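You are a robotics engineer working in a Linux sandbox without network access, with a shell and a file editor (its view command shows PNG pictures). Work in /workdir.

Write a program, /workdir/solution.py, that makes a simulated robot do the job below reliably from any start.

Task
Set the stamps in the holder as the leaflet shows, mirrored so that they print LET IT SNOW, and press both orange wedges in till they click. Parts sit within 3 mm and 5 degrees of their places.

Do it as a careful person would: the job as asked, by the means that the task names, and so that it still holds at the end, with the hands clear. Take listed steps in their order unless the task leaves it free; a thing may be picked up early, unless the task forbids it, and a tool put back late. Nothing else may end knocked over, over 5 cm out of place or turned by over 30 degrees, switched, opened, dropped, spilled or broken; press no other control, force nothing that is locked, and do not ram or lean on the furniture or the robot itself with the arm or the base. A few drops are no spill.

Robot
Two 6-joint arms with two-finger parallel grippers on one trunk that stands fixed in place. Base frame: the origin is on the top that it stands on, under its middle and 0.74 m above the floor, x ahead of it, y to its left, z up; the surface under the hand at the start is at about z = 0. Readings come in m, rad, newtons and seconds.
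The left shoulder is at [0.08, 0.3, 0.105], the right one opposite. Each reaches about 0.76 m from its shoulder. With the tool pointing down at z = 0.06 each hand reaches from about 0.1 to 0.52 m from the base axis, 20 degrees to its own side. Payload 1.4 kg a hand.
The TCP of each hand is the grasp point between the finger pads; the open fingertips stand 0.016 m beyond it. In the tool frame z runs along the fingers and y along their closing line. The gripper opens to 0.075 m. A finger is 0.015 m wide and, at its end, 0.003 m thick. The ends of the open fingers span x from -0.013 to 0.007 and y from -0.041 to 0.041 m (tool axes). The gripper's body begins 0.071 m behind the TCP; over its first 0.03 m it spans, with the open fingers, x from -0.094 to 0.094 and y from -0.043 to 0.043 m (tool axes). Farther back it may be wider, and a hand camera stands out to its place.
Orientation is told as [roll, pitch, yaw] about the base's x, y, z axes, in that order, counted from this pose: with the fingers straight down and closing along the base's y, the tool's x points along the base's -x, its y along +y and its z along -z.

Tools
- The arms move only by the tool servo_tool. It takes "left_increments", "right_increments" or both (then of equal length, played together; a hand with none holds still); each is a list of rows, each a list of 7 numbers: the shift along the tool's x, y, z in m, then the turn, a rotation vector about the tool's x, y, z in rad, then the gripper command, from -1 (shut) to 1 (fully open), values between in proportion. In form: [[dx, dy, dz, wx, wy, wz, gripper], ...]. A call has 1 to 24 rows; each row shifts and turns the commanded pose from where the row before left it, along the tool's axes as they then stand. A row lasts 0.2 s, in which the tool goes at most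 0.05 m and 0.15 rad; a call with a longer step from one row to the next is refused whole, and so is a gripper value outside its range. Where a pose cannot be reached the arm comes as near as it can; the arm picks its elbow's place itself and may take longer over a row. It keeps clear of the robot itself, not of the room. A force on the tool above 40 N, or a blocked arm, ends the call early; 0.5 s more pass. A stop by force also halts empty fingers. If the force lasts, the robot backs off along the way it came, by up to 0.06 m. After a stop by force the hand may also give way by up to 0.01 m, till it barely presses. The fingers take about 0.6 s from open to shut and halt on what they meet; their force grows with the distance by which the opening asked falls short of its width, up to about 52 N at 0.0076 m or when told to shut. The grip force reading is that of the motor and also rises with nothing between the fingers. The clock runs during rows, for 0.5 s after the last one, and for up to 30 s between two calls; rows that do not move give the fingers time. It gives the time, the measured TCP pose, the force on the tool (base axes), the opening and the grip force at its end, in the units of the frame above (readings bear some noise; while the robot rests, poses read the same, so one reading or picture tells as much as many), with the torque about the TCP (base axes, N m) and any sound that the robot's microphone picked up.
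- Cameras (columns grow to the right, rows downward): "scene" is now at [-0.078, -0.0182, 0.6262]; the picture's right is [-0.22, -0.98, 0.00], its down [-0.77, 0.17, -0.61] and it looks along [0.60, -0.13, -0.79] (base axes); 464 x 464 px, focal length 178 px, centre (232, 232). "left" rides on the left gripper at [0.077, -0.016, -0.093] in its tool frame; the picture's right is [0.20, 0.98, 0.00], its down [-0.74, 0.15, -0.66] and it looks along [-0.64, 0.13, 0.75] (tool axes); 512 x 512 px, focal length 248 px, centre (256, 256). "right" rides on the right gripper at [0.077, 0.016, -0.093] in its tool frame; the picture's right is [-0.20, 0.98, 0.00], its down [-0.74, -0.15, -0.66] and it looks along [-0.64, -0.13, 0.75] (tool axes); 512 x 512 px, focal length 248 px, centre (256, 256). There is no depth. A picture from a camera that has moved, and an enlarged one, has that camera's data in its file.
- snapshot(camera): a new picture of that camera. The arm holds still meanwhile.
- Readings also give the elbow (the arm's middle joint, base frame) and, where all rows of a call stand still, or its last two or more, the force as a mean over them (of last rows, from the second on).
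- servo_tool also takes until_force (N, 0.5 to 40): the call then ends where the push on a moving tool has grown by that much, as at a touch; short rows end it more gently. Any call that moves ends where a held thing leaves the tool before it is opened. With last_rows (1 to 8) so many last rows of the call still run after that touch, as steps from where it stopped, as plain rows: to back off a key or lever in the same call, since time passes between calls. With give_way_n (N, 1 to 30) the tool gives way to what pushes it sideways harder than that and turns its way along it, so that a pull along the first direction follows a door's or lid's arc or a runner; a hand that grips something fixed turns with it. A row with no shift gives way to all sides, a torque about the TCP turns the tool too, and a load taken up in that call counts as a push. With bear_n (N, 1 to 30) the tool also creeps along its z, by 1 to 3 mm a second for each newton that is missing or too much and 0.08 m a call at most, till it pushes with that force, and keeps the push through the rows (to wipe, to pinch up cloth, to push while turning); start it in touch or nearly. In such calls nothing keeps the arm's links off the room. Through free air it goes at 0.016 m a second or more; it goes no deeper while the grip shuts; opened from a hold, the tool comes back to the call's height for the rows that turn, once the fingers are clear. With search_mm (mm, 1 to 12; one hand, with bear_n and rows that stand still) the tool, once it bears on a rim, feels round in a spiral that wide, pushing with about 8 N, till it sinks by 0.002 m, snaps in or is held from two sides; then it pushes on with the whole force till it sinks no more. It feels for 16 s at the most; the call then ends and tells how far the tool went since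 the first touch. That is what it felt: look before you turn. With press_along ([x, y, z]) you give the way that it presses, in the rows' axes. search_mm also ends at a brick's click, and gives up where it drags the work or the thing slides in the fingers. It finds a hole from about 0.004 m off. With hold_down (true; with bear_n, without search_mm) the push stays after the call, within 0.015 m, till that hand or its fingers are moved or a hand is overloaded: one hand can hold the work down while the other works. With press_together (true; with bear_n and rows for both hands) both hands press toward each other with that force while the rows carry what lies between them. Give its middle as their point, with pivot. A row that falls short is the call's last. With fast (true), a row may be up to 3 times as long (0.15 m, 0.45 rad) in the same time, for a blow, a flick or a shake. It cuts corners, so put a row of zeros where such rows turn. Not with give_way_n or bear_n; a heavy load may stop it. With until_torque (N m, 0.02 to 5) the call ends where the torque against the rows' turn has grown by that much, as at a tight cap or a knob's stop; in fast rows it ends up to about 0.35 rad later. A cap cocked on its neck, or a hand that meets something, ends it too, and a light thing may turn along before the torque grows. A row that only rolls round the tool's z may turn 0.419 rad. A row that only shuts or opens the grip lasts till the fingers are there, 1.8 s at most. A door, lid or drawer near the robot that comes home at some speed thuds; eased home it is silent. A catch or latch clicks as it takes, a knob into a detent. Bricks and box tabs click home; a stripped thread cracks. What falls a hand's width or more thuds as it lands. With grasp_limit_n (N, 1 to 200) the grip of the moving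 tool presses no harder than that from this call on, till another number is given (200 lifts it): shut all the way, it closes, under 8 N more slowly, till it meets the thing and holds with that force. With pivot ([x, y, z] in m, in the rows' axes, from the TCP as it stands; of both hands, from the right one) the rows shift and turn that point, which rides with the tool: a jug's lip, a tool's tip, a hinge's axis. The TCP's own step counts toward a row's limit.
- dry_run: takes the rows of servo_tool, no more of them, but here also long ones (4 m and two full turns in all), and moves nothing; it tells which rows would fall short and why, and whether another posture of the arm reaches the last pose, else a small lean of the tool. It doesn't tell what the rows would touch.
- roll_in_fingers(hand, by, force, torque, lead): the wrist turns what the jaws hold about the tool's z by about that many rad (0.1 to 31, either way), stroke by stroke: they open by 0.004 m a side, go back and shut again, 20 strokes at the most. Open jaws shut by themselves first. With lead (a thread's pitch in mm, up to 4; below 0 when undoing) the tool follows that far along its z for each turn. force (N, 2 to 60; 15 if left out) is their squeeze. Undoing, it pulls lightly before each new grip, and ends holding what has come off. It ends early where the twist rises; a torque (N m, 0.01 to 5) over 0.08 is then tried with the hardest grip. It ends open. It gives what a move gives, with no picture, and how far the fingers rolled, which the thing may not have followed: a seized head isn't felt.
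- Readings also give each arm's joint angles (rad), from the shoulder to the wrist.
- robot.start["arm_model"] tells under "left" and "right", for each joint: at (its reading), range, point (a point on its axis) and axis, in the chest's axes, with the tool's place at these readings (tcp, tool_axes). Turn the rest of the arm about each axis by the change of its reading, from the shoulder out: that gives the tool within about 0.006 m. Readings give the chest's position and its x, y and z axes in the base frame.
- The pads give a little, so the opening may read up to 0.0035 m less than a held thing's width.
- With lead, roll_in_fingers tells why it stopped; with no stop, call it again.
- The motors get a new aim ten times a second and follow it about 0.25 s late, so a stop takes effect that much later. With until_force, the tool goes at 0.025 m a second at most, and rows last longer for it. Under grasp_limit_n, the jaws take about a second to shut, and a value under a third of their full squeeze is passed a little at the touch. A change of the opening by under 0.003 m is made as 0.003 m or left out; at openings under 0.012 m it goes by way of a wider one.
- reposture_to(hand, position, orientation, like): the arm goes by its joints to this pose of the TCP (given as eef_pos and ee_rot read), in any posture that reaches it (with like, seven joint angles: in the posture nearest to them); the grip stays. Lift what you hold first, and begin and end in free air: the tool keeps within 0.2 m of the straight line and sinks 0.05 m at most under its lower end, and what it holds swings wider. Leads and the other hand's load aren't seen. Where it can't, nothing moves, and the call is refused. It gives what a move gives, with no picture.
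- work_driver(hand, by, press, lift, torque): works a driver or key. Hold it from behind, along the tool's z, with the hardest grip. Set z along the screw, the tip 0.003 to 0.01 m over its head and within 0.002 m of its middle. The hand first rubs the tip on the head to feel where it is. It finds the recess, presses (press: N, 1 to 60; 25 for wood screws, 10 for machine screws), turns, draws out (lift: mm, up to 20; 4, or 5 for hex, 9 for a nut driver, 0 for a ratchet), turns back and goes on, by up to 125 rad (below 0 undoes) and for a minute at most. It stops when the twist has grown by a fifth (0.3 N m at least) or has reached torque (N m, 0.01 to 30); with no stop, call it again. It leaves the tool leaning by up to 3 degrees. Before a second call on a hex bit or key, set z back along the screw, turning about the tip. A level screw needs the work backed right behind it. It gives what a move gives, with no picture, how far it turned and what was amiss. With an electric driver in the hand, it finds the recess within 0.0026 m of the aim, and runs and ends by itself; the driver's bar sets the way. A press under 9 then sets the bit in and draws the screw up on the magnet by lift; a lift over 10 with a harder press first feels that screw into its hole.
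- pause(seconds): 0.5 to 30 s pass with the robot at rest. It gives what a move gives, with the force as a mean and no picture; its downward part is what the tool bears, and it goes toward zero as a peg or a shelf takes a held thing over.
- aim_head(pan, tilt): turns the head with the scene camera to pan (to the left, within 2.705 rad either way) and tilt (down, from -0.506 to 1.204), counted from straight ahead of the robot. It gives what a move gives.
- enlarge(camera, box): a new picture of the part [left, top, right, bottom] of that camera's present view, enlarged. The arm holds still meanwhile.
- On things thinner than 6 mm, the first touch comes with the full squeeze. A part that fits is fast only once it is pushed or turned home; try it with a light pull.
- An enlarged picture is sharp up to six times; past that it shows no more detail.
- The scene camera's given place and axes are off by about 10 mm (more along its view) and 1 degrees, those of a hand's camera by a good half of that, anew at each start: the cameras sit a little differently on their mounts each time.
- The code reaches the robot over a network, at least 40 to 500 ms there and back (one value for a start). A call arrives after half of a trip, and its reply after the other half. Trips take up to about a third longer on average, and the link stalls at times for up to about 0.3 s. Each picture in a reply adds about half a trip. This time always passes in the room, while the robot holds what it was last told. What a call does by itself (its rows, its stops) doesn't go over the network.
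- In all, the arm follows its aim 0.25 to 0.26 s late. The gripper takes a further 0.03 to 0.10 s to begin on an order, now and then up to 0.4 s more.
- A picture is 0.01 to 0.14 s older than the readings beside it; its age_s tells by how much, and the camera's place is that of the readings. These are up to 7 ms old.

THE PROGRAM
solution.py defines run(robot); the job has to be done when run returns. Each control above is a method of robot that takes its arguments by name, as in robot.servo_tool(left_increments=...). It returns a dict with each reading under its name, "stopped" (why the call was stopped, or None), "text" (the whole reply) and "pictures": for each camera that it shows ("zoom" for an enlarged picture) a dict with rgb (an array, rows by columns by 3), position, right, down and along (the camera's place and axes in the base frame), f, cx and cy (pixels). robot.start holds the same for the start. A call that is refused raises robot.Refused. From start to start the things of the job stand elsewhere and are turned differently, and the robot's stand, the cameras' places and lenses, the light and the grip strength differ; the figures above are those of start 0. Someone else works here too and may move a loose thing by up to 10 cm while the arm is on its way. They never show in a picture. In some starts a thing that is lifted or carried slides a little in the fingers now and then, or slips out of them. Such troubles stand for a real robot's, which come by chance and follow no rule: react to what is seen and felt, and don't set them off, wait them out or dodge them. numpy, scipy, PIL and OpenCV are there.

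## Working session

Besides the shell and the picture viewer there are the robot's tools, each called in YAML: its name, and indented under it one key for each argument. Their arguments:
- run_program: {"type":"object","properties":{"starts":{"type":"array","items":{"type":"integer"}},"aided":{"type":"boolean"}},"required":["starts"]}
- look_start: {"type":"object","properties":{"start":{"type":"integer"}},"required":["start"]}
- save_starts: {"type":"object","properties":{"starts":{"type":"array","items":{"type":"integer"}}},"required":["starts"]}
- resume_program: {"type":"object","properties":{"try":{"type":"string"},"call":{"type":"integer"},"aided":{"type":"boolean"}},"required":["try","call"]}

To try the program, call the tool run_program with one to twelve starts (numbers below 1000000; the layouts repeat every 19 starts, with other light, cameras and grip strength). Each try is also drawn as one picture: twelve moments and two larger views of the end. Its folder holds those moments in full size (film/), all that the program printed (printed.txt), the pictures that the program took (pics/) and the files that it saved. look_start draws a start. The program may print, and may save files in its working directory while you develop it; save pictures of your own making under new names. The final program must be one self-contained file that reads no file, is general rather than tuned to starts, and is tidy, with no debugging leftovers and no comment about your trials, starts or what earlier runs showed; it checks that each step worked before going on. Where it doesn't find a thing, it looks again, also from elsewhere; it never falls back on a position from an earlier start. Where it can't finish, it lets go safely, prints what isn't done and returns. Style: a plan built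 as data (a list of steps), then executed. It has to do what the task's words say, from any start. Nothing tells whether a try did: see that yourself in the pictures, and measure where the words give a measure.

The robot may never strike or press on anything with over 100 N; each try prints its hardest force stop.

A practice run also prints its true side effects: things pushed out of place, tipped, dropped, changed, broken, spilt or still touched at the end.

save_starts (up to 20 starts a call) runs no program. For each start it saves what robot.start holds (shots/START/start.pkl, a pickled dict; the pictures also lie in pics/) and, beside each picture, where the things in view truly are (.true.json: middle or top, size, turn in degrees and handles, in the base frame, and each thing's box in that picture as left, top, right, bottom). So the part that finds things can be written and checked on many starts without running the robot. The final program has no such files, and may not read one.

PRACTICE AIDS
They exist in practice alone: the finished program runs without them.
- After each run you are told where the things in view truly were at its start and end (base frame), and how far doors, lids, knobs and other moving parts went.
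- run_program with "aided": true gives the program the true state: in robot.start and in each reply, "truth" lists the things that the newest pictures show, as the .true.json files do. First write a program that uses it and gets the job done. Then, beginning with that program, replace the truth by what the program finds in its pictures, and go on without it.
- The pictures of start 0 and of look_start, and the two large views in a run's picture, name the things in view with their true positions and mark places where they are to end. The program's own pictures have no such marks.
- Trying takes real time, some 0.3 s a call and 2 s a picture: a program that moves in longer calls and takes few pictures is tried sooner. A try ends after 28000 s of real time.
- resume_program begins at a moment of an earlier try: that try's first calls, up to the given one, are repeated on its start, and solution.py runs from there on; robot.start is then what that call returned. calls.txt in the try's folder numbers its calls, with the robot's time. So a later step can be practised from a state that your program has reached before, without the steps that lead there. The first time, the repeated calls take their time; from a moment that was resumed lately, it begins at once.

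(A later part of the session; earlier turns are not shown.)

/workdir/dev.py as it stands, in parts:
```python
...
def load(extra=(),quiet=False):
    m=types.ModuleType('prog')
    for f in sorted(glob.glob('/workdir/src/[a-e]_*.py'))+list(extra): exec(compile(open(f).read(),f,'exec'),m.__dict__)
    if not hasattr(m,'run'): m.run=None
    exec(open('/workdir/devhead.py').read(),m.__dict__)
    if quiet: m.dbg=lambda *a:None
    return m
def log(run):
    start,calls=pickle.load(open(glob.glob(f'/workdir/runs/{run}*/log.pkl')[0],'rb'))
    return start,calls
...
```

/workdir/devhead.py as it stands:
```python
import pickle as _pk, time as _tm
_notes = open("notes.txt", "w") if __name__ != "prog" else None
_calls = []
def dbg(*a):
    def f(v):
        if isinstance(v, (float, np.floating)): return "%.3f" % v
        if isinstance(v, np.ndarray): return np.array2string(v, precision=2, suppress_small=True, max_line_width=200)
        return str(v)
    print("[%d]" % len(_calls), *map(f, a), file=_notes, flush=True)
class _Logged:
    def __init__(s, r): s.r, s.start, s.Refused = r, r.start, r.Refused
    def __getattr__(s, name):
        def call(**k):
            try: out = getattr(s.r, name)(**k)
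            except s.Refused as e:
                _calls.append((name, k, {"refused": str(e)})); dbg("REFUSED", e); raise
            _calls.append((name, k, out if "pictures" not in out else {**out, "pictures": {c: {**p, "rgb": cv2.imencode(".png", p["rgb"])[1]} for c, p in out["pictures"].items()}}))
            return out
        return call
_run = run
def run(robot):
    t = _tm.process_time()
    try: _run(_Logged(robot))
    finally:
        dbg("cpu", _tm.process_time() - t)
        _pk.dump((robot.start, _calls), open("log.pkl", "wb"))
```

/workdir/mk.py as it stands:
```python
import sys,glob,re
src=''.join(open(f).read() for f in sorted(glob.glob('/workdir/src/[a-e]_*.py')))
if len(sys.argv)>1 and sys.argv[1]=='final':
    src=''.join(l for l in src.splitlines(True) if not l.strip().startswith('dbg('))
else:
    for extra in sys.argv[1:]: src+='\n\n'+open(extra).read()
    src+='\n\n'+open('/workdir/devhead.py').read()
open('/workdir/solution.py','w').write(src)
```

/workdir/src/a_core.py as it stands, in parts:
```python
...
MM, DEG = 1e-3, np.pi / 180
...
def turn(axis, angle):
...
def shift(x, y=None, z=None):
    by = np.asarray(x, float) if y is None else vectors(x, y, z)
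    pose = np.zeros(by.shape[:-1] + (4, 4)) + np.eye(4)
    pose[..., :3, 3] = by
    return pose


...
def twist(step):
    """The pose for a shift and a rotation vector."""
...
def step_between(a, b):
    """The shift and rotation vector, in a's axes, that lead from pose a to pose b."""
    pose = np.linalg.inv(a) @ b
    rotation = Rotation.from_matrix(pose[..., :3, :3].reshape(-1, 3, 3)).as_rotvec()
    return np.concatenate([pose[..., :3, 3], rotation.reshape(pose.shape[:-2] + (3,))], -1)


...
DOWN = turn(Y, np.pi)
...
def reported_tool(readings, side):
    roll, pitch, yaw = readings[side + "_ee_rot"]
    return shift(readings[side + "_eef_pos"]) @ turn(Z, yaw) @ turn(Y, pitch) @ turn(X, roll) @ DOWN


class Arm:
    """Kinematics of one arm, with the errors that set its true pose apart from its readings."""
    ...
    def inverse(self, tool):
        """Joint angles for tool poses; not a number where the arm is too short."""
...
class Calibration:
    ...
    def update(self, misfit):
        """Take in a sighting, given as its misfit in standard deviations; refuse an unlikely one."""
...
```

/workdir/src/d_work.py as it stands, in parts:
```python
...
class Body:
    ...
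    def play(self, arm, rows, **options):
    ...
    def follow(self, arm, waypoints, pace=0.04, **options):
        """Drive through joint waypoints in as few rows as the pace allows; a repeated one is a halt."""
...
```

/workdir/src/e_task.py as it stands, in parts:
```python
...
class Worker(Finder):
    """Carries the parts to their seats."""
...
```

View /workdir/start0/pics/000_scene.png

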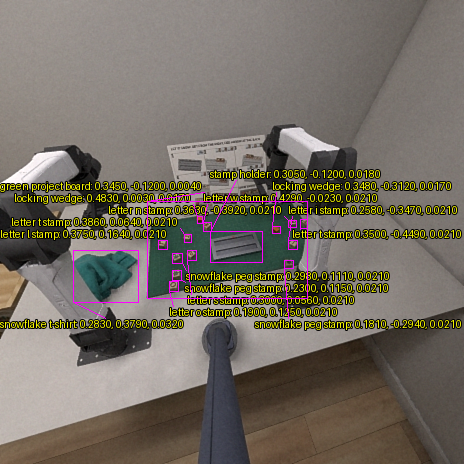

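```bash
cd /workdir; cat t3.py; python3 t3.py 007 68 101; python3 - <<'E'
import dev
s,c=dev.log('007')
print(c[100][1]); print(c[100][2]['text'])
E
```

```text
from dev import *
m=load();globals().update({k:v for k,v in m.__dict__.items() if k[0]!='_'})
st,calls=log(sys.argv[1])
arms={h:Arm(h,st) for h in('left','right')}
cmd={h:reported_tool(st,h) for h in arms};prev={h:arms[h].inverse(cmd[h]) for h in arms}
for i,(n,k,r) in enumerate(calls):
    if n!='servo_tool': continue
    h='left' if 'left_increments' in k else 'right';a=arms[h]
    q0=a.inverse(cmd[h])
    for row in k[h+'_increments']: cmd[h]=cmd[h]@twist(row[:6])
    qc=a.inverse(cmd[h]);q=a.inverse(reported_tool(r,h))
    if i+1>=int(sys.argv[2]) and i<int(sys.argv[3]): print(i+1,len(k[h+'_increments']),'dcmd',(qc-q0)/DEG,'dq',(q-prev[h])/DEG,'lag',(qc-q)/DEG)
    prev[h]=q
68 14 dcmd [ -4.74 -20.98  35.66  -0.33 -14.02 -78.64] dq [ -4.69 -20.73  35.98  -1.   -13.83 -78.68] lag [ 0.2  -0.18 -0.08  0.2  -0.02  0.11]
70 3 dcmd [-0.41 -0.56  4.25 -3.63 -0.24 -0.06] dq [-0.03 -0.6   4.4  -3.45  0.1   0.09] lag [-0.18 -0.15 -0.23  0.01 -0.36 -0.04]
71 2 dcmd [-0.51  0.34 -0.52 -0.02 -0.31 -0.26] dq [-0.74  0.28 -0.83  0.06 -0.4  -0.06] lag [ 0.05 -0.09  0.08 -0.06 -0.27 -0.24]
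72 2 dcmd [ 0.23  0.05  0.31 -0.08  0.1  -0.2 ] dq [ 0.22 -0.29  1.09 -0.47  0.02 -0.06] lag [ 0.06  0.26 -0.7   0.33 -0.19 -0.38]
73 2 dcmd [ 0.01  0.35 -0.79  0.39  0.07 -0.14] dq [ 0.08  0.46 -1.21  0.55  0.08 -0.27] lag [-0.01  0.15 -0.28  0.17 -0.2  -0.26]
74 5 dcmd [-0.06  0.79  4.15 -4.78 -0.01  0.14] dq [-0.1   0.94  3.62 -4.4  -0.03 -0.04] lag [ 0.03 -0.    0.26 -0.22 -0.19 -0.08]
75 2 dcmd [ 0.03 -0.14  0.52 -0.38  0.02  0.17] dq [ 0.02 -0.08  0.63 -0.56  0.   -0.09] lag [ 0.04 -0.06  0.14 -0.04 -0.17  0.18]
76 1 dcmd [0. 0. 0. 0. 0. 0.] dq [0.02 0.03 0.02 0.04 0.07 0.02] lag [ 0.03 -0.1   0.13 -0.08 -0.24  0.16]
77 5 dcmd [-0.03 -1.47 -7.25  8.63 -0.05  0.22] dq [-0.18 -1.13 -7.05  8.31  0.01  0.23] lag [ 0.17 -0.44 -0.08  0.24 -0.3   0.15]
78 8 dcmd [-29.8  -32.61  39.56  -7.12  -0.09 -29.88] dq [-29.61 -32.67  39.82  -7.49  -0.07 -29.19] lag [-0.02 -0.37 -0.35  0.62 -0.32 -0.54]
80 7 dcmd [-7.06 -2.08  5.64 -6.58 -9.98 -7.29] dq [-7.07 -2.1   4.83 -5.72 -9.98 -7.74] lag [-0.01 -0.35  0.46 -0.24 -0.32 -0.09]
81 2 dcmd [ 0.01  0.36  0.52 -0.9   0.05  0.4 ] dq [ 0.17  0.35  0.77 -1.05  0.09  0.56] lag [-0.17 -0.34  0.21 -0.09 -0.36 -0.25]
82 2 dcmd [-0.17  0.01 -0.25  0.15 -0.04 -0.17] dq [-0.49  0.06 -0.1   0.09 -0.37 -0.33] lag [ 0.15 -0.39  0.06 -0.03 -0.02 -0.09]
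83 2 dcmd [ 0.33 -0.05 -0.15  0.06  0.34  0.16] dq [ 0.27 -0.17  0.06 -0.03  0.11  0.  ] lag [ 0.21 -0.27 -0.15  0.07  0.21  0.07]
85 3 dcmd [-8.12 -2.25  1.74  0.09 -9.7  -7.74] dq [-7.92 -2.55  1.71 -0.09 -9.16 -7.45] lag [ 0.01  0.02 -0.11  0.25 -0.33 -0.22]
86 2 dcmd [-0.16  0.73 -0.27  0.2  -0.45 -0.27] dq [-0.17  0.68 -0.2   0.32 -0.55 -0.57] lag [ 0.02  0.08 -0.18  0.13 -0.24  0.09]
87 2 dcmd [ 0.    0.06 -0.07 -0.12  0.09  0.3 ] dq [-0.08  0.16 -0.08 -0.   -0.02  0.12] lag [ 0.1  -0.02 -0.17  0.02 -0.14  0.27]
89 2 dcmd [-0.09 -0.53  0.34 -0.07  0.07  0.14] dq [-0.19 -0.16 -0.    0.06  0.02  0.02] lag [ 0.2  -0.39  0.18 -0.11 -0.08  0.39]
90 2 dcmd [ 0.21  0.07  0.04 -0.17  0.09  0.22] dq [ 0.11  0.11 -0.07  0.06 -0.02  0.02] lag [ 0.29 -0.43  0.28 -0.34  0.03  0.59]
92 2 dcmd [-0.02 -0.4   0.33 -0.1   0.07  0.08] dq [-0.03 -0.61  0.56 -0.46  0.03  0.4 ] lag [ 0.3  -0.22  0.06  0.02  0.07  0.26]
93 2 dcmd [ 0.06  0.6  -0.47  0.27  0.09 -0.27] dq [ 0.17  0.37 -0.24  0.04  0.03 -0.17] lag [ 0.19  0.   -0.17  0.25  0.13  0.16]
94 2 dcmd [-0.1   0.22 -0.22  0.23  0.06 -0.11] dq [ 0.31  0.09 -0.07  0.03  0.28  0.18] lag [-0.22  0.13 -0.32  0.46 -0.09 -0.13]
95 2 dcmd [-0.41  0.13 -0.16  0.21 -0.22 -0.28] dq [-0.48  0.36 -0.49  0.49 -0.06 -0.29] lag [-0.16 -0.1   0.01  0.18 -0.24 -0.12]
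97 2 dcmd [-0.11 -0.68  0.65 -0.27 -0.21 -0.  ] dq [-0.22 -0.55  0.59 -0.15 -0.21  0.03] lag [-0.04 -0.23  0.07  0.06 -0.24 -0.15]
98 2 dcmd [ 0.16  0.33 -0.32 -0.04  0.05 -0.04] dq [ 0.21  0.25 -0.1  -0.08  0.05 -0.04] lag [-0.1  -0.16 -0.15  0.09 -0.24 -0.16]
99 2 dcmd [-0.06  0.08 -0.22  0.04  0.   -0.01] dq [-0.24  0.14 -0.21  0.06  0.01 -0.12] lag [ 0.08 -0.22 -0.16  0.08 -0.24 -0.05]
100 2 dcmd [ 0.18 -0.07 -0.01 -0.02 -0.    0.11] dq [ 0.08  0.01 -0.19  0.04  0.02  0.12] lag [ 0.18 -0.29  0.02  0.02 -0.27 -0.07]
101 5 dcmd [ 0.11  0.48  1.73 -2.15 -0.03 -0.  ] dq [ 0.37 -0.12  0.85 -0.86  0.01  0.39] lag [-0.07  0.3   0.89 -1.28 -0.31 -0.46]
{'right_increments': [[0.0006124225352988621, 0.00015299193990275795, 0.002171220015347669, -0.00035951183490071185, -7.540910867955103e-05, -0.00041725370327174853, -1.0], [0.0006152647739525174, 0.00015982366470096432, 0.002169539433983958, -0.0003780405773318494, -6.147455715310253e-05, -0.0004105223446028056, -1.0], [0.000615064925525044, 0.00015682601926186868, 0.0021702172282333787, -0.00037803200369689304, -6.148463896165564e-05, -0.0004105849138338985, -1.0], [0.0006153937717699454, 0.00015872447975129322, 0.00216956580928529, -0.0003780286029717522, -6.147605856885047e-05, -0.0004106276775630638, -1.0], [0.0, 0.0, 0.0, 0.0, 0.0, 0.0, -1.0]]}
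t: 174.8
left_eef_pos: [-0.1133, 0.5376, 0.2386]
left_ee_rot: [0.0, -0.389, 2.187]
left_wrist_force: [-0.2, 0.1, 0.3]
left_moment: [0.01, 0.0, 0.03]
left_gripper_width: 0.0336
left_finger_force: 0.0
left_joint angles: [-2.203, -0.016, 0.0, 1.381, 1.386, 1.566, -0.014]
left_elbow: [0.0511, 0.3129, 0.3691]
right_eef_pos: [0.2786, -0.2476, 0.0511]
right_ee_rot: [0.026, -0.312, 1.569]
right_wrist_force: [-1.1, -2.2, 21.9]
right_moment: [0.07, -0.27, 0.03]
right_gripper_width: 0.023
right_finger_force: 57.9
right_joint angles: [0.19, -0.143, 0.0, 2.234, 1.016, 1.258, -1.377]
right_elbow: [0.0419, -0.3031, 0.3659]
right joints allow a turn about the tool's z of: [3.665, -0.524]
chest position: [0.0001, -0.0, 0.1049]
chest axes: [[1.0, 0.0, 0.0002], [0.0, 1.0, -0.0002], [-0.0002, 0.0002, 1.0]]
head pan, tilt: [-0.26, 1.072]
```

```bash
cd /workdir; cat > x_probe.py <<'E'
def _probe(self):
    arm=self.arms[0]
    tool=shift(0.29,-0.2,0.11)@turn(Z,90*DEG)@turn(Y,-10*DEG)@DOWN
    self.follow(arm,np.linspace(self.joints[arm],arm.inverse(tool),20)[1:])
    z=np.zeros((1,6))
    def go(v,n=1,still=0): self.play(arm,[np.r_[np.array(v)*MM,0,0,0]]*n+[np.zeros(6)]*still)
    for _ in range(5): self.play(arm,z)
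    for s in (1,-1):
        for _ in range(12): go([0.25*s,0,0])
    for s in (1,-1):
        for _ in range(12): go([0,0.25*s,0])
    for _ in range(4): self.play(arm,z)
    for s in (1,-1):
        for _ in range(6): go([0,s,0])
    for step in (0.5,1,2,5):
      for rep in range(2):
        for s in (1,-1):
            go([0,0,s*step],int(10/step)); self.play(arm,z)
    for rep in range(3):
        for s in (1,-1):
            go([0,s*0.5,0],10); self.play(arm,z)
Worker.probe=_probe
def make_plan(): return [("probe","probe",())]
E
python3 mk.py x_probe.py
```

```text
(no output)
```

run_program:
  starts: [8]

```text
start 8: the program ran to its end; ended at 138 s after 114 calls; force stops 0; side effects: none; picture: runs/008_start8/film.png
truly, at the start (base frame, m): letter l stamp middle [0.278, -0.018, 0.021], turned -90.0 degrees; letter e stamp middle [0.153, -0.35, 0.021], turned 114.0 degrees; letter t stamp middle [0.273, -0.326, 0.021], turned 153.0 degrees; snowflake peg stamp middle [0.214, 0.005, 0.021], turned 179.0 degrees; letter i stamp middle [0.155, -0.417, 0.021], turned -81.0 degrees; letter t stamp middle [0.297, 0.027, 0.021], turned -84.0 degrees; snowflake peg stamp middle [0.208, 0.081, 0.021], turned -163.0 degrees; letter s stamp middle [0.311, 0.122, 0.021], turned 30.0 degrees; letter n stamp middle [0.34, -0.463, 0.021], turned 67.0 degrees; letter o stamp middle [0.143, 0.102, 0.021], turned -147.0 degrees; letter w stamp middle [0.337, -0.294, 0.021], turned 165.0 degrees; snowflake peg stamp middle [0.223, -0.413, 0.021], turned 73.0 degrees; locking wedge middle [0.365, -0.174, 0.017], turned 136.0 degrees; locking wedge middle [0.388, -0.305, 0.017], turned -28.0 degrees; snowflake t-shirt middle [0.233, 0.329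, 0.032], its own corners (two of the hem, then the upper outer ends) [[0.154, 0.325, 0.001], [0.226, 0.333, 0.001], [0.282, 0.231, 0.001], [0.178, 0.406, 0.001]], the middle of its top edge [0.317, 0.306, 0.005], 20% lying open; stamp holder middle [0.255, -0.17, 0.018], turned -90.0 degrees
truly, at the end (base frame, m): letter l stamp middle [0.278, -0.018, 0.021], turned -90.0 degrees; letter e stamp middle [0.153, -0.35, 0.021], turned 114.0 degrees; letter t stamp middle [0.273, -0.326, 0.021], turned 153.0 degrees; snowflake peg stamp middle [0.214, 0.005, 0.021], turned 179.0 degrees; letter t stamp middle [0.297, 0.027, 0.021], turned -84.0 degrees; snowflake peg stamp middle [0.208, 0.081, 0.021], turned -163.0 degrees; letter s stamp middle [0.311, 0.122, 0.021], turned 30.0 degrees; letter n stamp middle [0.34, -0.463, 0.021], turned 67.0 degrees; letter o stamp middle [0.143, 0.102, 0.021], turned -147.0 degrees; letter w stamp middle [0.337, -0.294, 0.021], turned 165.0 degrees; snowflake peg stamp middle [0.223, -0.413, 0.021], turned 73.0 degrees; locking wedge middle [0.365, -0.174, 0.017], turned 136.0 degrees; locking wedge middle [0.388, -0.305, 0.017], turned -28.0 degrees; stamp holder middle [0.255, -0.17, 0.018], turned -90.0 degrees; green project board middle [0.295, -0.17, 0.004], turned -90.0 degrees; snowflake t-shirt middle [0.233, 0.329, 0.032], its own corners (two of the hem, then the upper outer ends) [[0.154, 0.325, 0.001], [0.226, 0.333, 0.001], [0.282, 0.231, 0.001], [0.178, 0.406, 0.001]], the middle of its top edge [0.317, 0.306, 0.005], 20% lying open
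Done.
```

```bash
cd /workdir; cat > t4.py <<'E'
from dev import *
m=load();globals().update({k:v for k,v in m.__dict__.items() if k[0]!='_'})
st,calls=log(sys.argv[1])
arms={h:Arm(h,st) for h in('left','right')}
cmd={h:reported_tool(st,h) for h in arms}
for i,(n,k,r) in enumerate(calls):
    if n!='servo_tool': continue
    h='left' if 'left_increments' in k else 'right';a=arms[h]
    tot=np.sum([row[:3] for row in k[h+'_increments']],0)
    for row in k[h+'_increments']: cmd[h]=cmd[h]@twist(row[:6])
    qc=a.inverse(cmd[h]);q=a.inverse(reported_tool(r,h))
    if i+1>=int(sys.argv[2]) and i<int(sys.argv[3]): print(i+1,len(k[h+'_increments']),tot/MM,'meas-cmd',step_between(cmd[h],reported_tool(r,h))[:3]/MM,'lag',(qc-q)/DEG,r[h+'_wrist_force'])
E
python3 t4.py 008 1 114
```

```text
1 14 [-239.2   199.59   41.98] meas-cmd [-0.58  0.6  -0.41] lag [-0.28 -0.24  0.32 -0.36 -0.22 -0.44] [0.8, 0.0, 0.9]
2 1 [0. 0. 0.] meas-cmd [-0.48  0.6  -0.42] lag [-0.25 -0.23  0.31 -0.35 -0.22 -0.48] [2.3, -0.5, 0.5]
3 1 [0. 0. 0.] meas-cmd [-0.48  0.6  -0.42] lag [-0.25 -0.23  0.31 -0.35 -0.22 -0.48] [1.7, 1.4, 0.1]
4 1 [0. 0. 0.] meas-cmd [-0.38  0.6  -0.44] lag [-0.23 -0.22  0.3  -0.36 -0.22 -0.46] [1.3, 0.7, -0.6]
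5 1 [0. 0. 0.] meas-cmd [-0.38  0.7  -0.44] lag [-0.24 -0.2   0.29 -0.36 -0.22 -0.47] [1.1, -0.8, 0.5]
6 1 [0. 0. 0.] meas-cmd [-0.38  0.7  -0.44] lag [-0.24 -0.2   0.29 -0.36 -0.22 -0.47] [1.2, 0.9, -0.3]
7 1 [0.25 0.   0.  ] meas-cmd [-0.63  0.7  -0.44] lag [-0.29 -0.22  0.31 -0.36 -0.22 -0.52] [1.6, 1.0, 0.7]
8 1 [0.25 0.   0.  ] meas-cmd [-0.88  0.7  -0.44] lag [-0.34 -0.24  0.34 -0.36 -0.23 -0.57] [1.4, 0.4, 0.3]
9 1 [0.25 0.   0.  ] meas-cmd [-0.78  1.3  -0.2 ] lag [-0.39 -0.12  0.17 -0.3  -0.23 -0.62] [1.7, 0.7, 0.5]
10 1 [0.25 0.   0.  ] meas-cmd [-0.1   0.9  -0.67] lag [-0.2  -0.13  0.26 -0.41 -0.22 -0.43] [1.4, 2.5, 0.4]
11 1 [0.25 0.   0.  ] meas-cmd [0.23 0.7  0.35] lag [-0.22 -0.21  0.09 -0.2  -0.32 -0.44] [1.3, 0.9, 1.3]
12 1 [0.25 0.   0.  ] meas-cmd [-0.39  0.7   0.52] lag [-0.35 -0.27  0.13 -0.17 -0.33 -0.51] [-1.2, -0.8, -1.0]
13 1 [0.25 0.   0.  ] meas-cmd [-0.75  0.2  -0.08] lag [-0.31 -0.24  0.25 -0.17 -0.28 -0.56] [-0.8, 0.0, -1.7]
14 1 [0.25 0.   0.  ] meas-cmd [-0.55  0.1   0.15] lag [-0.27 -0.25  0.2  -0.11 -0.27 -0.52] [-1.0, 0.9, 0.4]
15 1 [0.25 0.   0.  ] meas-cmd [-0.25 -0.6  -0.15] lag [-0.14 -0.36  0.36 -0.18 -0.26 -0.38] [1.1, 0.5, 0.1]
16 1 [0.25 0.   0.  ] meas-cmd [-0.5  -0.6  -0.15] lag [-0.18 -0.38  0.39 -0.18 -0.27 -0.43] [-0.3, 0.8, 1.6]
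17 1 [0.25 0.   0.  ] meas-cmd [0.43 0.3  0.76] lag [-0.16 -0.29  0.06 -0.11 -0.32 -0.38] [0.8, 1.7, 0.6]
18 1 [0.25 0.   0.  ] meas-cmd [0.3  0.3  0.84] lag [-0.19 -0.3   0.06 -0.09 -0.32 -0.41] [0.9, 1.6, 0.9]
19 1 [-0.25  0.    0.  ] meas-cmd [-0.82  0.4   1.18] lag [-0.43 -0.38  0.1  -0.04 -0.32 -0.48] [0.3, 1.2, 0.0]
20 1 [-0.25  0.    0.  ] meas-cmd [-0.7  0.5  1. ] lag [-0.38 -0.21 -0.02  0.06 -0.27 -0.45] [0.1, 0.1, -0.7]
21 1 [-0.25  0.    0.  ] meas-cmd [-0.43  0.3  -0.02] lag [-0.3  -0.1   0.1  -0.08 -0.31 -0.39] [-1.4, -1.2, -0.5]
22 1 [-0.25  0.    0.  ] meas-cmd [-0.09  0.2  -0.13] lag [-0.22 -0.09  0.1  -0.1  -0.31 -0.31] [0.1, -0.6, -0.6]
23 1 [-0.25  0.    0.  ] meas-cmd [-0.02  0.3   0.  ] lag [-0.22 -0.07  0.05 -0.07 -0.31 -0.31] [0.3, 0.1, 0.8]
24 1 [-0.25  0.    0.  ] meas-cmd [0.23 0.3  0.  ] lag [-0.17 -0.05  0.02 -0.07 -0.3  -0.26] [-1.0, 0.6, -1.1]
25 1 [-0.25  0.    0.  ] meas-cmd [0.48 0.3  0.  ] lag [-0.12 -0.02 -0.01 -0.07 -0.3  -0.21] [-0.6, -0.1, -0.4]
26 1 [-0.25  0.    0.  ] meas-cmd [0.71 0.3  0.51] lag [-0.1  -0.02 -0.14  0.03 -0.29 -0.06] [-0.1, 0.5, 0.8]
27 1 [-0.25  0.    0.  ] meas-cmd [ 0.98 -0.    0.61] lag [ 0.02 -0.15 -0.05 -0.03 -0.24 -0.05] [-1.8, -0.4, -0.6]
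28 1 [-0.25  0.    0.  ] meas-cmd [0.61 0.3  0.52] lag [-0.09 -0.12 -0.04 -0.07 -0.24 -0.04] [-1.1, -1.2, -1.1]
29 1 [-0.25  0.    0.  ] meas-cmd [0.86 0.3  0.52] lag [-0.04 -0.1  -0.07 -0.07 -0.23  0.01] [-1.6, -1.0, -0.2]
30 1 [-0.25  0.    0.  ] meas-cmd [-0.12 -0.3  -0.08] lag [-0.15 -0.05  0.06  0.01 -0.23 -0.02] [-2.0, -1.9, -1.3]
31 1 [0.   0.25 0.  ] meas-cmd [ 0.45 -0.65  0.23] lag [-0.01 -0.08 -0.01  0.08 -0.22  0.11] [0.3, -0.2, 0.6]
32 1 [0.   0.25 0.  ] meas-cmd [-0.16 -0.5   0.23] lag [-0.15 -0.1   0.04  0.08 -0.23 -0.02] [0.9, -0.3, 0.2]
33 1 [0.   0.25 0.  ] meas-cmd [-0.16 -0.65  0.23] lag [-0.13 -0.13  0.07  0.08 -0.23 -0.01] [-0.4, -0.6, 0.0]
34 1 [0.   0.25 0.  ] meas-cmd [ 0.17 -0.4   0.38] lag [-0.1  -0.06 -0.05  0.11 -0.23  0.03] [2.9, 0.8, 0.3]
35 1 [0.   0.25 0.  ] meas-cmd [ 0.17 -0.55  0.38] lag [-0.08 -0.09 -0.02  0.11 -0.23  0.04] [2.2, 0.0, 0.7]
36 1 [0.   0.25 0.  ] meas-cmd [ 0.38 -0.5   0.44] lag [-0.05 -0.06 -0.07  0.13 -0.23  0.08] [1.5, 0.2, 0.8]
37 1 [0.   0.25 0.  ] meas-cmd [ 0.38 -0.65  0.44] lag [ 0.   -0.19  0.05  0.03 -0.17  0.14] [2.3, 0.0, 0.5]
38 1 [0.   0.25 0.  ] meas-cmd [ 0.36 -0.7   0.34] lag [ 0.01 -0.2   0.08  0.   -0.17  0.15] [2.5, 0.5, -0.1]
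39 1 [0.   0.25 0.  ] meas-cmd [ 0.36 -0.95  0.34] lag [ 0.03 -0.25  0.13  0.   -0.17  0.17] [3.2, -0.1, 1.2]
40 1 [0.   0.25 0.  ] meas-cmd [ 0.58 -0.7   0.41] lag [ 0.05 -0.18  0.04  0.02 -0.17  0.19] [3.1, 0.1, 0.0]
41 1 [0.   0.25 0.  ] meas-cmd [-0.11 -0.65  0.53] lag [-0.1  -0.23  0.09  0.04 -0.17  0.1 ] [1.2, 0.4, 0.9]
42 1 [0.   0.25 0.  ] meas-cmd [ 0.28 -1.    0.46] lag [ 0.02 -0.27  0.12  0.03 -0.17  0.16] [1.4, 1.0, 0.9]
43 1 [ 0.   -0.25  0.  ] meas-cmd [ 0.28 -0.75  0.46] lag [-0.08 -0.26  0.11  0.01 -0.28  0.01] [1.4, 0.6, 0.4]
44 1 [ 0.   -0.25  0.  ] meas-cmd [ 0.89 -0.6   0.45] lag [ 0.03 -0.18  0.01  0.03 -0.29 -0.05] [-0.3, 0.0, 0.6]
45 1 [ 0.   -0.25  0.  ] meas-cmd [ 0.79 -0.35  0.47] lag [-0.01 -0.14 -0.02  0.02 -0.28  0.02] [-1.2, -0.7, 0.0]
46 1 [ 0.   -0.25  0.  ] meas-cmd [ 0.7  -0.1   0.49] lag [-0.06 -0.1  -0.06  0.02 -0.29 -0.03] [0.1, 0.5, -0.8]
47 1 [ 0.   -0.25  0.  ] meas-cmd [0.7  0.15 0.49] lag [-0.09 -0.05 -0.11  0.02 -0.29 -0.05] [-0.8, -0.5, -0.6]
48 1 [ 0.   -0.25  0.  ] meas-cmd [1.36 0.7  1.38] lag [-0.   -0.   -0.37  0.15 -0.24 -0.07] [-1.3, 0.3, -0.4]
49 1 [ 0.   -0.25  0.  ] meas-cmd [ 1.11 -0.15  0.52] lag [ 0.1  -0.03 -0.14  0.08 -0.18  0.01] [-1.0, -0.5, -1.3]
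50 1 [ 0.   -0.25  0.  ] meas-cmd [1.11 0.1  0.52] lag [ 0.07  0.02 -0.19  0.08 -0.18 -0.02] [-2.0, -0.8, -0.9]
51 1 [ 0.   -0.25  0.  ] meas-cmd [ 0.06 -0.05 -0.21] lag [-0.15  0.06 -0.03  0.05 -0.27 -0.15] [-1.7, -1.2, -1.7]
52 1 [ 0.   -0.25  0.  ] meas-cmd [ 0.26 -0.   -0.25] lag [-0.11  0.09 -0.05  0.06 -0.27 -0.22] [-1.0, -1.2, -0.6]
53 1 [ 0.   -0.25  0.  ] meas-cmd [ 0.26  0.25 -0.25] lag [-0.13  0.14 -0.1   0.06 -0.28 -0.25] [-1.7, -1.1, -1.0]
54 1 [ 0.   -0.25  0.  ] meas-cmd [ 0.85 -0.1  -0.35] lag [ 0.06  0.03  0.01 -0.05 -0.22 -0.15] [-2.1, -0.8, -1.1]
55 1 [0. 0. 0.] meas-cmd [ 0.85 -0.1  -0.35] lag [ 0.06  0.03  0.01 -0.05 -0.22 -0.15] [-0.9, -0.1, -0.9]
56 1 [0. 0. 0.] meas-cmd [ 0.83 -0.2  -0.45] lag [ 0.07  0.01  0.05 -0.08 -0.22 -0.14] [-2.4, -0.4, 0.5]
57 1 [0. 0. 0.] meas-cmd [ 0.83 -0.2  -0.45] lag [ 0.03  0.1  -0.04  0.03 -0.27 -0.19] [-1.3, -0.4, -2.5]
58 1 [0. 0. 0.] meas-cmd [ 0.74 -0.3  -0.43] lag [ 0.02  0.08 -0.01  0.03 -0.27 -0.2 ] [-1.9, -0.3, -0.2]
59 1 [0. 1. 0.] meas-cmd [-0.07 -0.9  -0.39] lag [-0.08 -0.11  0.18  0.01 -0.26 -0.08] [0.6, 1.2, -0.3]
60 1 [0. 1. 0.] meas-cmd [ 0.65 -0.    0.8 ] lag [-0.09 -0.09 -0.14  0.09 -0.29 -0.06] [-0.5, -0.9, -1.4]
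61 1 [0. 1. 0.] meas-cmd [ 0.63 -0.9   0.09] lag [ 0.05 -0.11  0.05  0.05 -0.22  0.18] [1.9, -1.1, 0.6]
62 1 [0. 1. 0.] meas-cmd [-0.64 -0.7   0.42] lag [-0.2  -0.29  0.18  0.01 -0.18  0.  ] [2.9, 0.5, 0.6]
63 1 [0. 1. 0.] meas-cmd [-0.71 -1.4   0.02] lag [-0.16 -0.33  0.31  0.03 -0.23  0.02] [1.1, -0.4, -0.3]
64 1 [0. 1. 0.] meas-cmd [-0.65 -1.9   0.32] lag [-0.07 -0.53  0.42 -0.   -0.17  0.13] [2.5, 0.1, 1.2]
65 1 [ 0. -1.  0.] meas-cmd [ 0.03 -1.1   0.2 ] lag [-0.01 -0.3   0.22 -0.01 -0.18  0.02] [-1.0, -0.5, -0.1]
66 1 [ 0. -1.  0.] meas-cmd [-0.48 -0.9  -0.42] lag [-0.15 -0.2   0.28 -0.05 -0.24 -0.14] [-1.3, -1.0, -2.0]
67 1 [ 0. -1.  0.] meas-cmd [ 0.14 -0.6  -0.33] lag [-0.05 -0.09  0.13 -0.01 -0.24 -0.16] [-2.3, -1.4, -1.2]
68 1 [ 0. -1.  0.] meas-cmd [ 0.14  0.5  -0.33] lag [-0.16  0.13 -0.07 -0.02 -0.25 -0.27] [0.0, -0.1, -0.6]
69 1 [ 0. -1.  0.] meas-cmd [ 0.08  1.2  -0.12] lag [-0.22  0.17 -0.14 -0.07 -0.21 -0.31] [-2.1, -0.7, -1.3]
70 1 [ 0. -1.  0.] meas-cmd [0.21 0.8  0.06] lag [-0.16  0.09 -0.12 -0.01 -0.21 -0.36] [-2.6, 0.0, -1.7]
71 20 [ 0.  0. 10.] meas-cmd [ 0.34  0.5  -1.73] lag [-0.04 -0.01  0.38 -0.58 -0.18  0.  ] [0.2, 0.2, 0.6]
72 1 [0. 0. 0.] meas-cmd [ 0.34  0.6  -1.73] lag [-0.06  0.01  0.36 -0.58 -0.18 -0.01] [1.5, 0.1, 0.8]
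73 20 [  0.   0. -10.] meas-cmd [ 0.33 -0.5   0.14] lag [-0.04 -0.06 -0.    0.11 -0.25 -0.26] [-2.6, 0.3, -1.6]
74 1 [0. 0. 0.] meas-cmd [ 0.43 -0.6   0.13] lag [-0.01 -0.07  0.01  0.11 -0.25 -0.23] [0.0, 0.9, -0.6]
75 20 [ 0.  0. 10.] meas-cmd [ 0.6   0.1  -0.26] lag [ 0.03 -0.22  0.23 -0.33 -0.13  0.03] [-1.5, -0.7, 0.1]
76 1 [0. 0. 0.] meas-cmd [ 0.49  0.1  -0.34] lag [ 0.01 -0.22  0.25 -0.35 -0.13  0.01] [-2.3, -0.5, -1.2]
77 20 [  0.   0. -10.] meas-cmd [-0.6  -0.8   1.22] lag [-0.21 -0.28 -0.01  0.29 -0.23 -0.31] [-0.7, -0.1, -1.7]
78 1 [0. 0. 0.] meas-cmd [-0.6  -0.9   1.22] lag [-0.2  -0.3   0.01  0.29 -0.23 -0.3 ] [-0.4, 0.1, -1.5]
79 10 [ 0.  0. 10.] meas-cmd [0.13 1.2  0.54] lag [-0.27  0.01 -0.15 -0.08 -0.25 -0.17] [1.5, 0.3, 1.0]
80 1 [0. 0. 0.] meas-cmd [0.13 1.2  0.54] lag [-0.27  0.01 -0.15 -0.08 -0.25 -0.17] [2.5, -0.3, 1.0]
81 10 [  0.   0. -10.] meas-cmd [-0.14 -0.7   0.94] lag [-0.11 -0.26  0.02  0.19 -0.21 -0.31] [-1.2, 0.2, -1.4]
82 1 [0. 0. 0.] meas-cmd [-0.16 -0.7   0.84] lag [-0.11 -0.26  0.04  0.17 -0.21 -0.31] [-0.1, 0.9, -0.3]
83 10 [ 0.  0. 10.] meas-cmd [ 0.33  0.5  -1.22] lag [-0.1  -0.05  0.3  -0.48 -0.24 -0.05] [0.0, -0.2, 1.2]
84 1 [0. 0. 0.] meas-cmd [ 0.33  0.6  -1.22] lag [-0.11 -0.03  0.28 -0.48 -0.24 -0.06] [1.6, 0.4, 0.7]
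85 10 [  0.   0. -10.] meas-cmd [-0.42  1.1   1.09] lag [-0.35  0.07 -0.31  0.19 -0.21 -0.33] [0.1, -0.8, -1.0]
86 1 [0. 0. 0.] meas-cmd [-0.42  1.    1.09] lag [-0.34  0.05 -0.29  0.19 -0.21 -0.32] [0.0, -0.3, -0.1]
87 5 [ 0.  0. 10.] meas-cmd [-1.16  0.7  -0.45] lag [-0.41 -0.02  0.16 -0.19 -0.2  -0.21] [0.3, -0.4, 0.3]
88 1 [0. 0. 0.] meas-cmd [-1.16  0.7  -0.45] lag [-0.41 -0.02  0.16 -0.19 -0.2  -0.21] [-0.4, 0.1, 0.2]
89 5 [  0.   0. -10.] meas-cmd [-0.75 -0.7   0.94] lag [-0.22 -0.31  0.09  0.19 -0.21 -0.43] [-0.8, 0.0, -1.5]
90 1 [0. 0. 0.] meas-cmd [-0.76 -0.8   0.85] lag [-0.21 -0.33  0.13  0.17 -0.21 -0.42] [0.0, 1.3, -1.0]
91 5 [ 0.  0. 10.] meas-cmd [ 0.04  0.1  -0.56] lag [-0.1  -0.04  0.15 -0.19 -0.19 -0.08] [0.7, -0.5, 0.2]
92 1 [0. 0. 0.] meas-cmd [ 0.14  0.2  -0.58] lag [-0.09 -0.01  0.12 -0.2  -0.19 -0.07] [0.4, 0.6, 0.3]
93 5 [  0.   0. -10.] meas-cmd [-0.72 -0.3   0.53] lag [-0.28 -0.12  0.01  0.18 -0.26 -0.39] [-0.5, 0.4, -1.5]
94 1 [0. 0. 0.] meas-cmd [-0.72 -0.3   0.53] lag [-0.28 -0.12  0.01  0.18 -0.26 -0.39] [-1.1, -0.4, -1.4]
95 2 [ 0.  0. 10.] meas-cmd [-1.44  0.7  -0.3 ] lag [-0.46 -0.05  0.16 -0.15 -0.21 -0.33] [-0.6, 0.2, 1.0]
96 1 [0. 0. 0.] meas-cmd [-1.44  0.8  -0.3 ] lag [-0.47 -0.03  0.15 -0.15 -0.21 -0.34] [-0.1, -0.8, 1.3]
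97 2 [  0.   0. -10.] meas-cmd [0.09 1.2  1.1 ] lag [-0.26  0.14 -0.39  0.23 -0.22 -0.46] [0.7, -0.6, -1.7]
98 1 [0. 0. 0.] meas-cmd [0.09 1.1  1.1 ] lag [-0.25  0.12 -0.37  0.23 -0.22 -0.45] [1.4, 0.5, -0.7]
99 2 [ 0.  0. 10.] meas-cmd [-0.35  2.   -1.61] lag [-0.34  0.34  0.05 -0.45 -0.2  -0.2 ] [0.0, -0.6, 1.1]
100 1 [0. 0. 0.] meas-cmd [-0.35  2.1  -1.61] lag [-0.35  0.36  0.03 -0.45 -0.2  -0.21] [0.5, -0.7, 0.8]
101 2 [  0.   0. -10.] meas-cmd [-0.31  0.9   1.68] lag [-0.33  0.03 -0.4   0.36 -0.22 -0.53] [0.1, -0.2, -1.2]
102 1 [0. 0. 0.] meas-cmd [-0.31  0.8   1.68] lag [-0.32  0.01 -0.38  0.36 -0.22 -0.52] [0.0, -0.3, -1.4]
103 10 [0. 5. 0.] meas-cmd [-0.9  -0.1   0.06] lag [-0.33 -0.09  0.09  0.03 -0.24 -0.15] [1.9, 0.4, 1.6]
104 1 [0. 0. 0.] meas-cmd [-1.   -0.1   0.08] lag [-0.28 -0.05  0.06  0.07 -0.14 -0.11] [3.7, 0.8, 0.2]
105 10 [ 0. -5.  0.] meas-cmd [0.27 1.9  0.97] lag [-0.32  0.15 -0.38  0.06 -0.27 -0.5 ] [-2.1, -0.5, 0.3]
106 1 [0. 0. 0.] meas-cmd [0.16 1.9  0.89] lag [-0.34  0.15 -0.35  0.04 -0.27 -0.53] [-1.9, 0.4, -0.4]
107 10 [0. 5. 0.] meas-cmd [-0.21 -1.   -0.06] lag [-0.06 -0.3   0.28 -0.08 -0.18  0.02] [1.6, 0.4, 0.6]
108 1 [0. 0. 0.] meas-cmd [-0.2  -0.9   0.03] lag [-0.07 -0.28  0.24 -0.06 -0.18  0.01] [1.6, 1.1, 0.8]
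109 10 [ 0. -5.  0.] meas-cmd [-0.36  1.1   0.27] lag [-0.31  0.1  -0.15  0.02 -0.21 -0.4 ] [-3.3, -0.9, -1.2]
110 1 [0. 0. 0.] meas-cmd [-0.36  1.1   0.27] lag [-0.31  0.1  -0.15  0.04 -0.22 -0.51] [-1.3, -0.6, -1.2]
111 10 [0. 5. 0.] meas-cmd [-0.85 -0.4   0.96] lag [-0.29 -0.26  0.04  0.13 -0.18 -0.03] [3.6, 0.0, 1.0]
112 1 [0. 0. 0.] meas-cmd [-0.85 -0.4   0.96] lag [-0.29 -0.26  0.04  0.13 -0.18 -0.03] [1.4, 0.6, 0.5]
113 10 [ 0. -5.  0.] meas-cmd [ 0.06 -1.   -0.21] lag [ 0.01 -0.27  0.28 -0.06 -0.2  -0.26] [-2.5, -0.6, -1.2]
114 1 [0. 0. 0.] meas-cmd [ 0.06 -1.   -0.21] lag [ 0.01 -0.27  0.28 -0.06 -0.2  -0.26] [-2.4, -0.8, -0.1]
```

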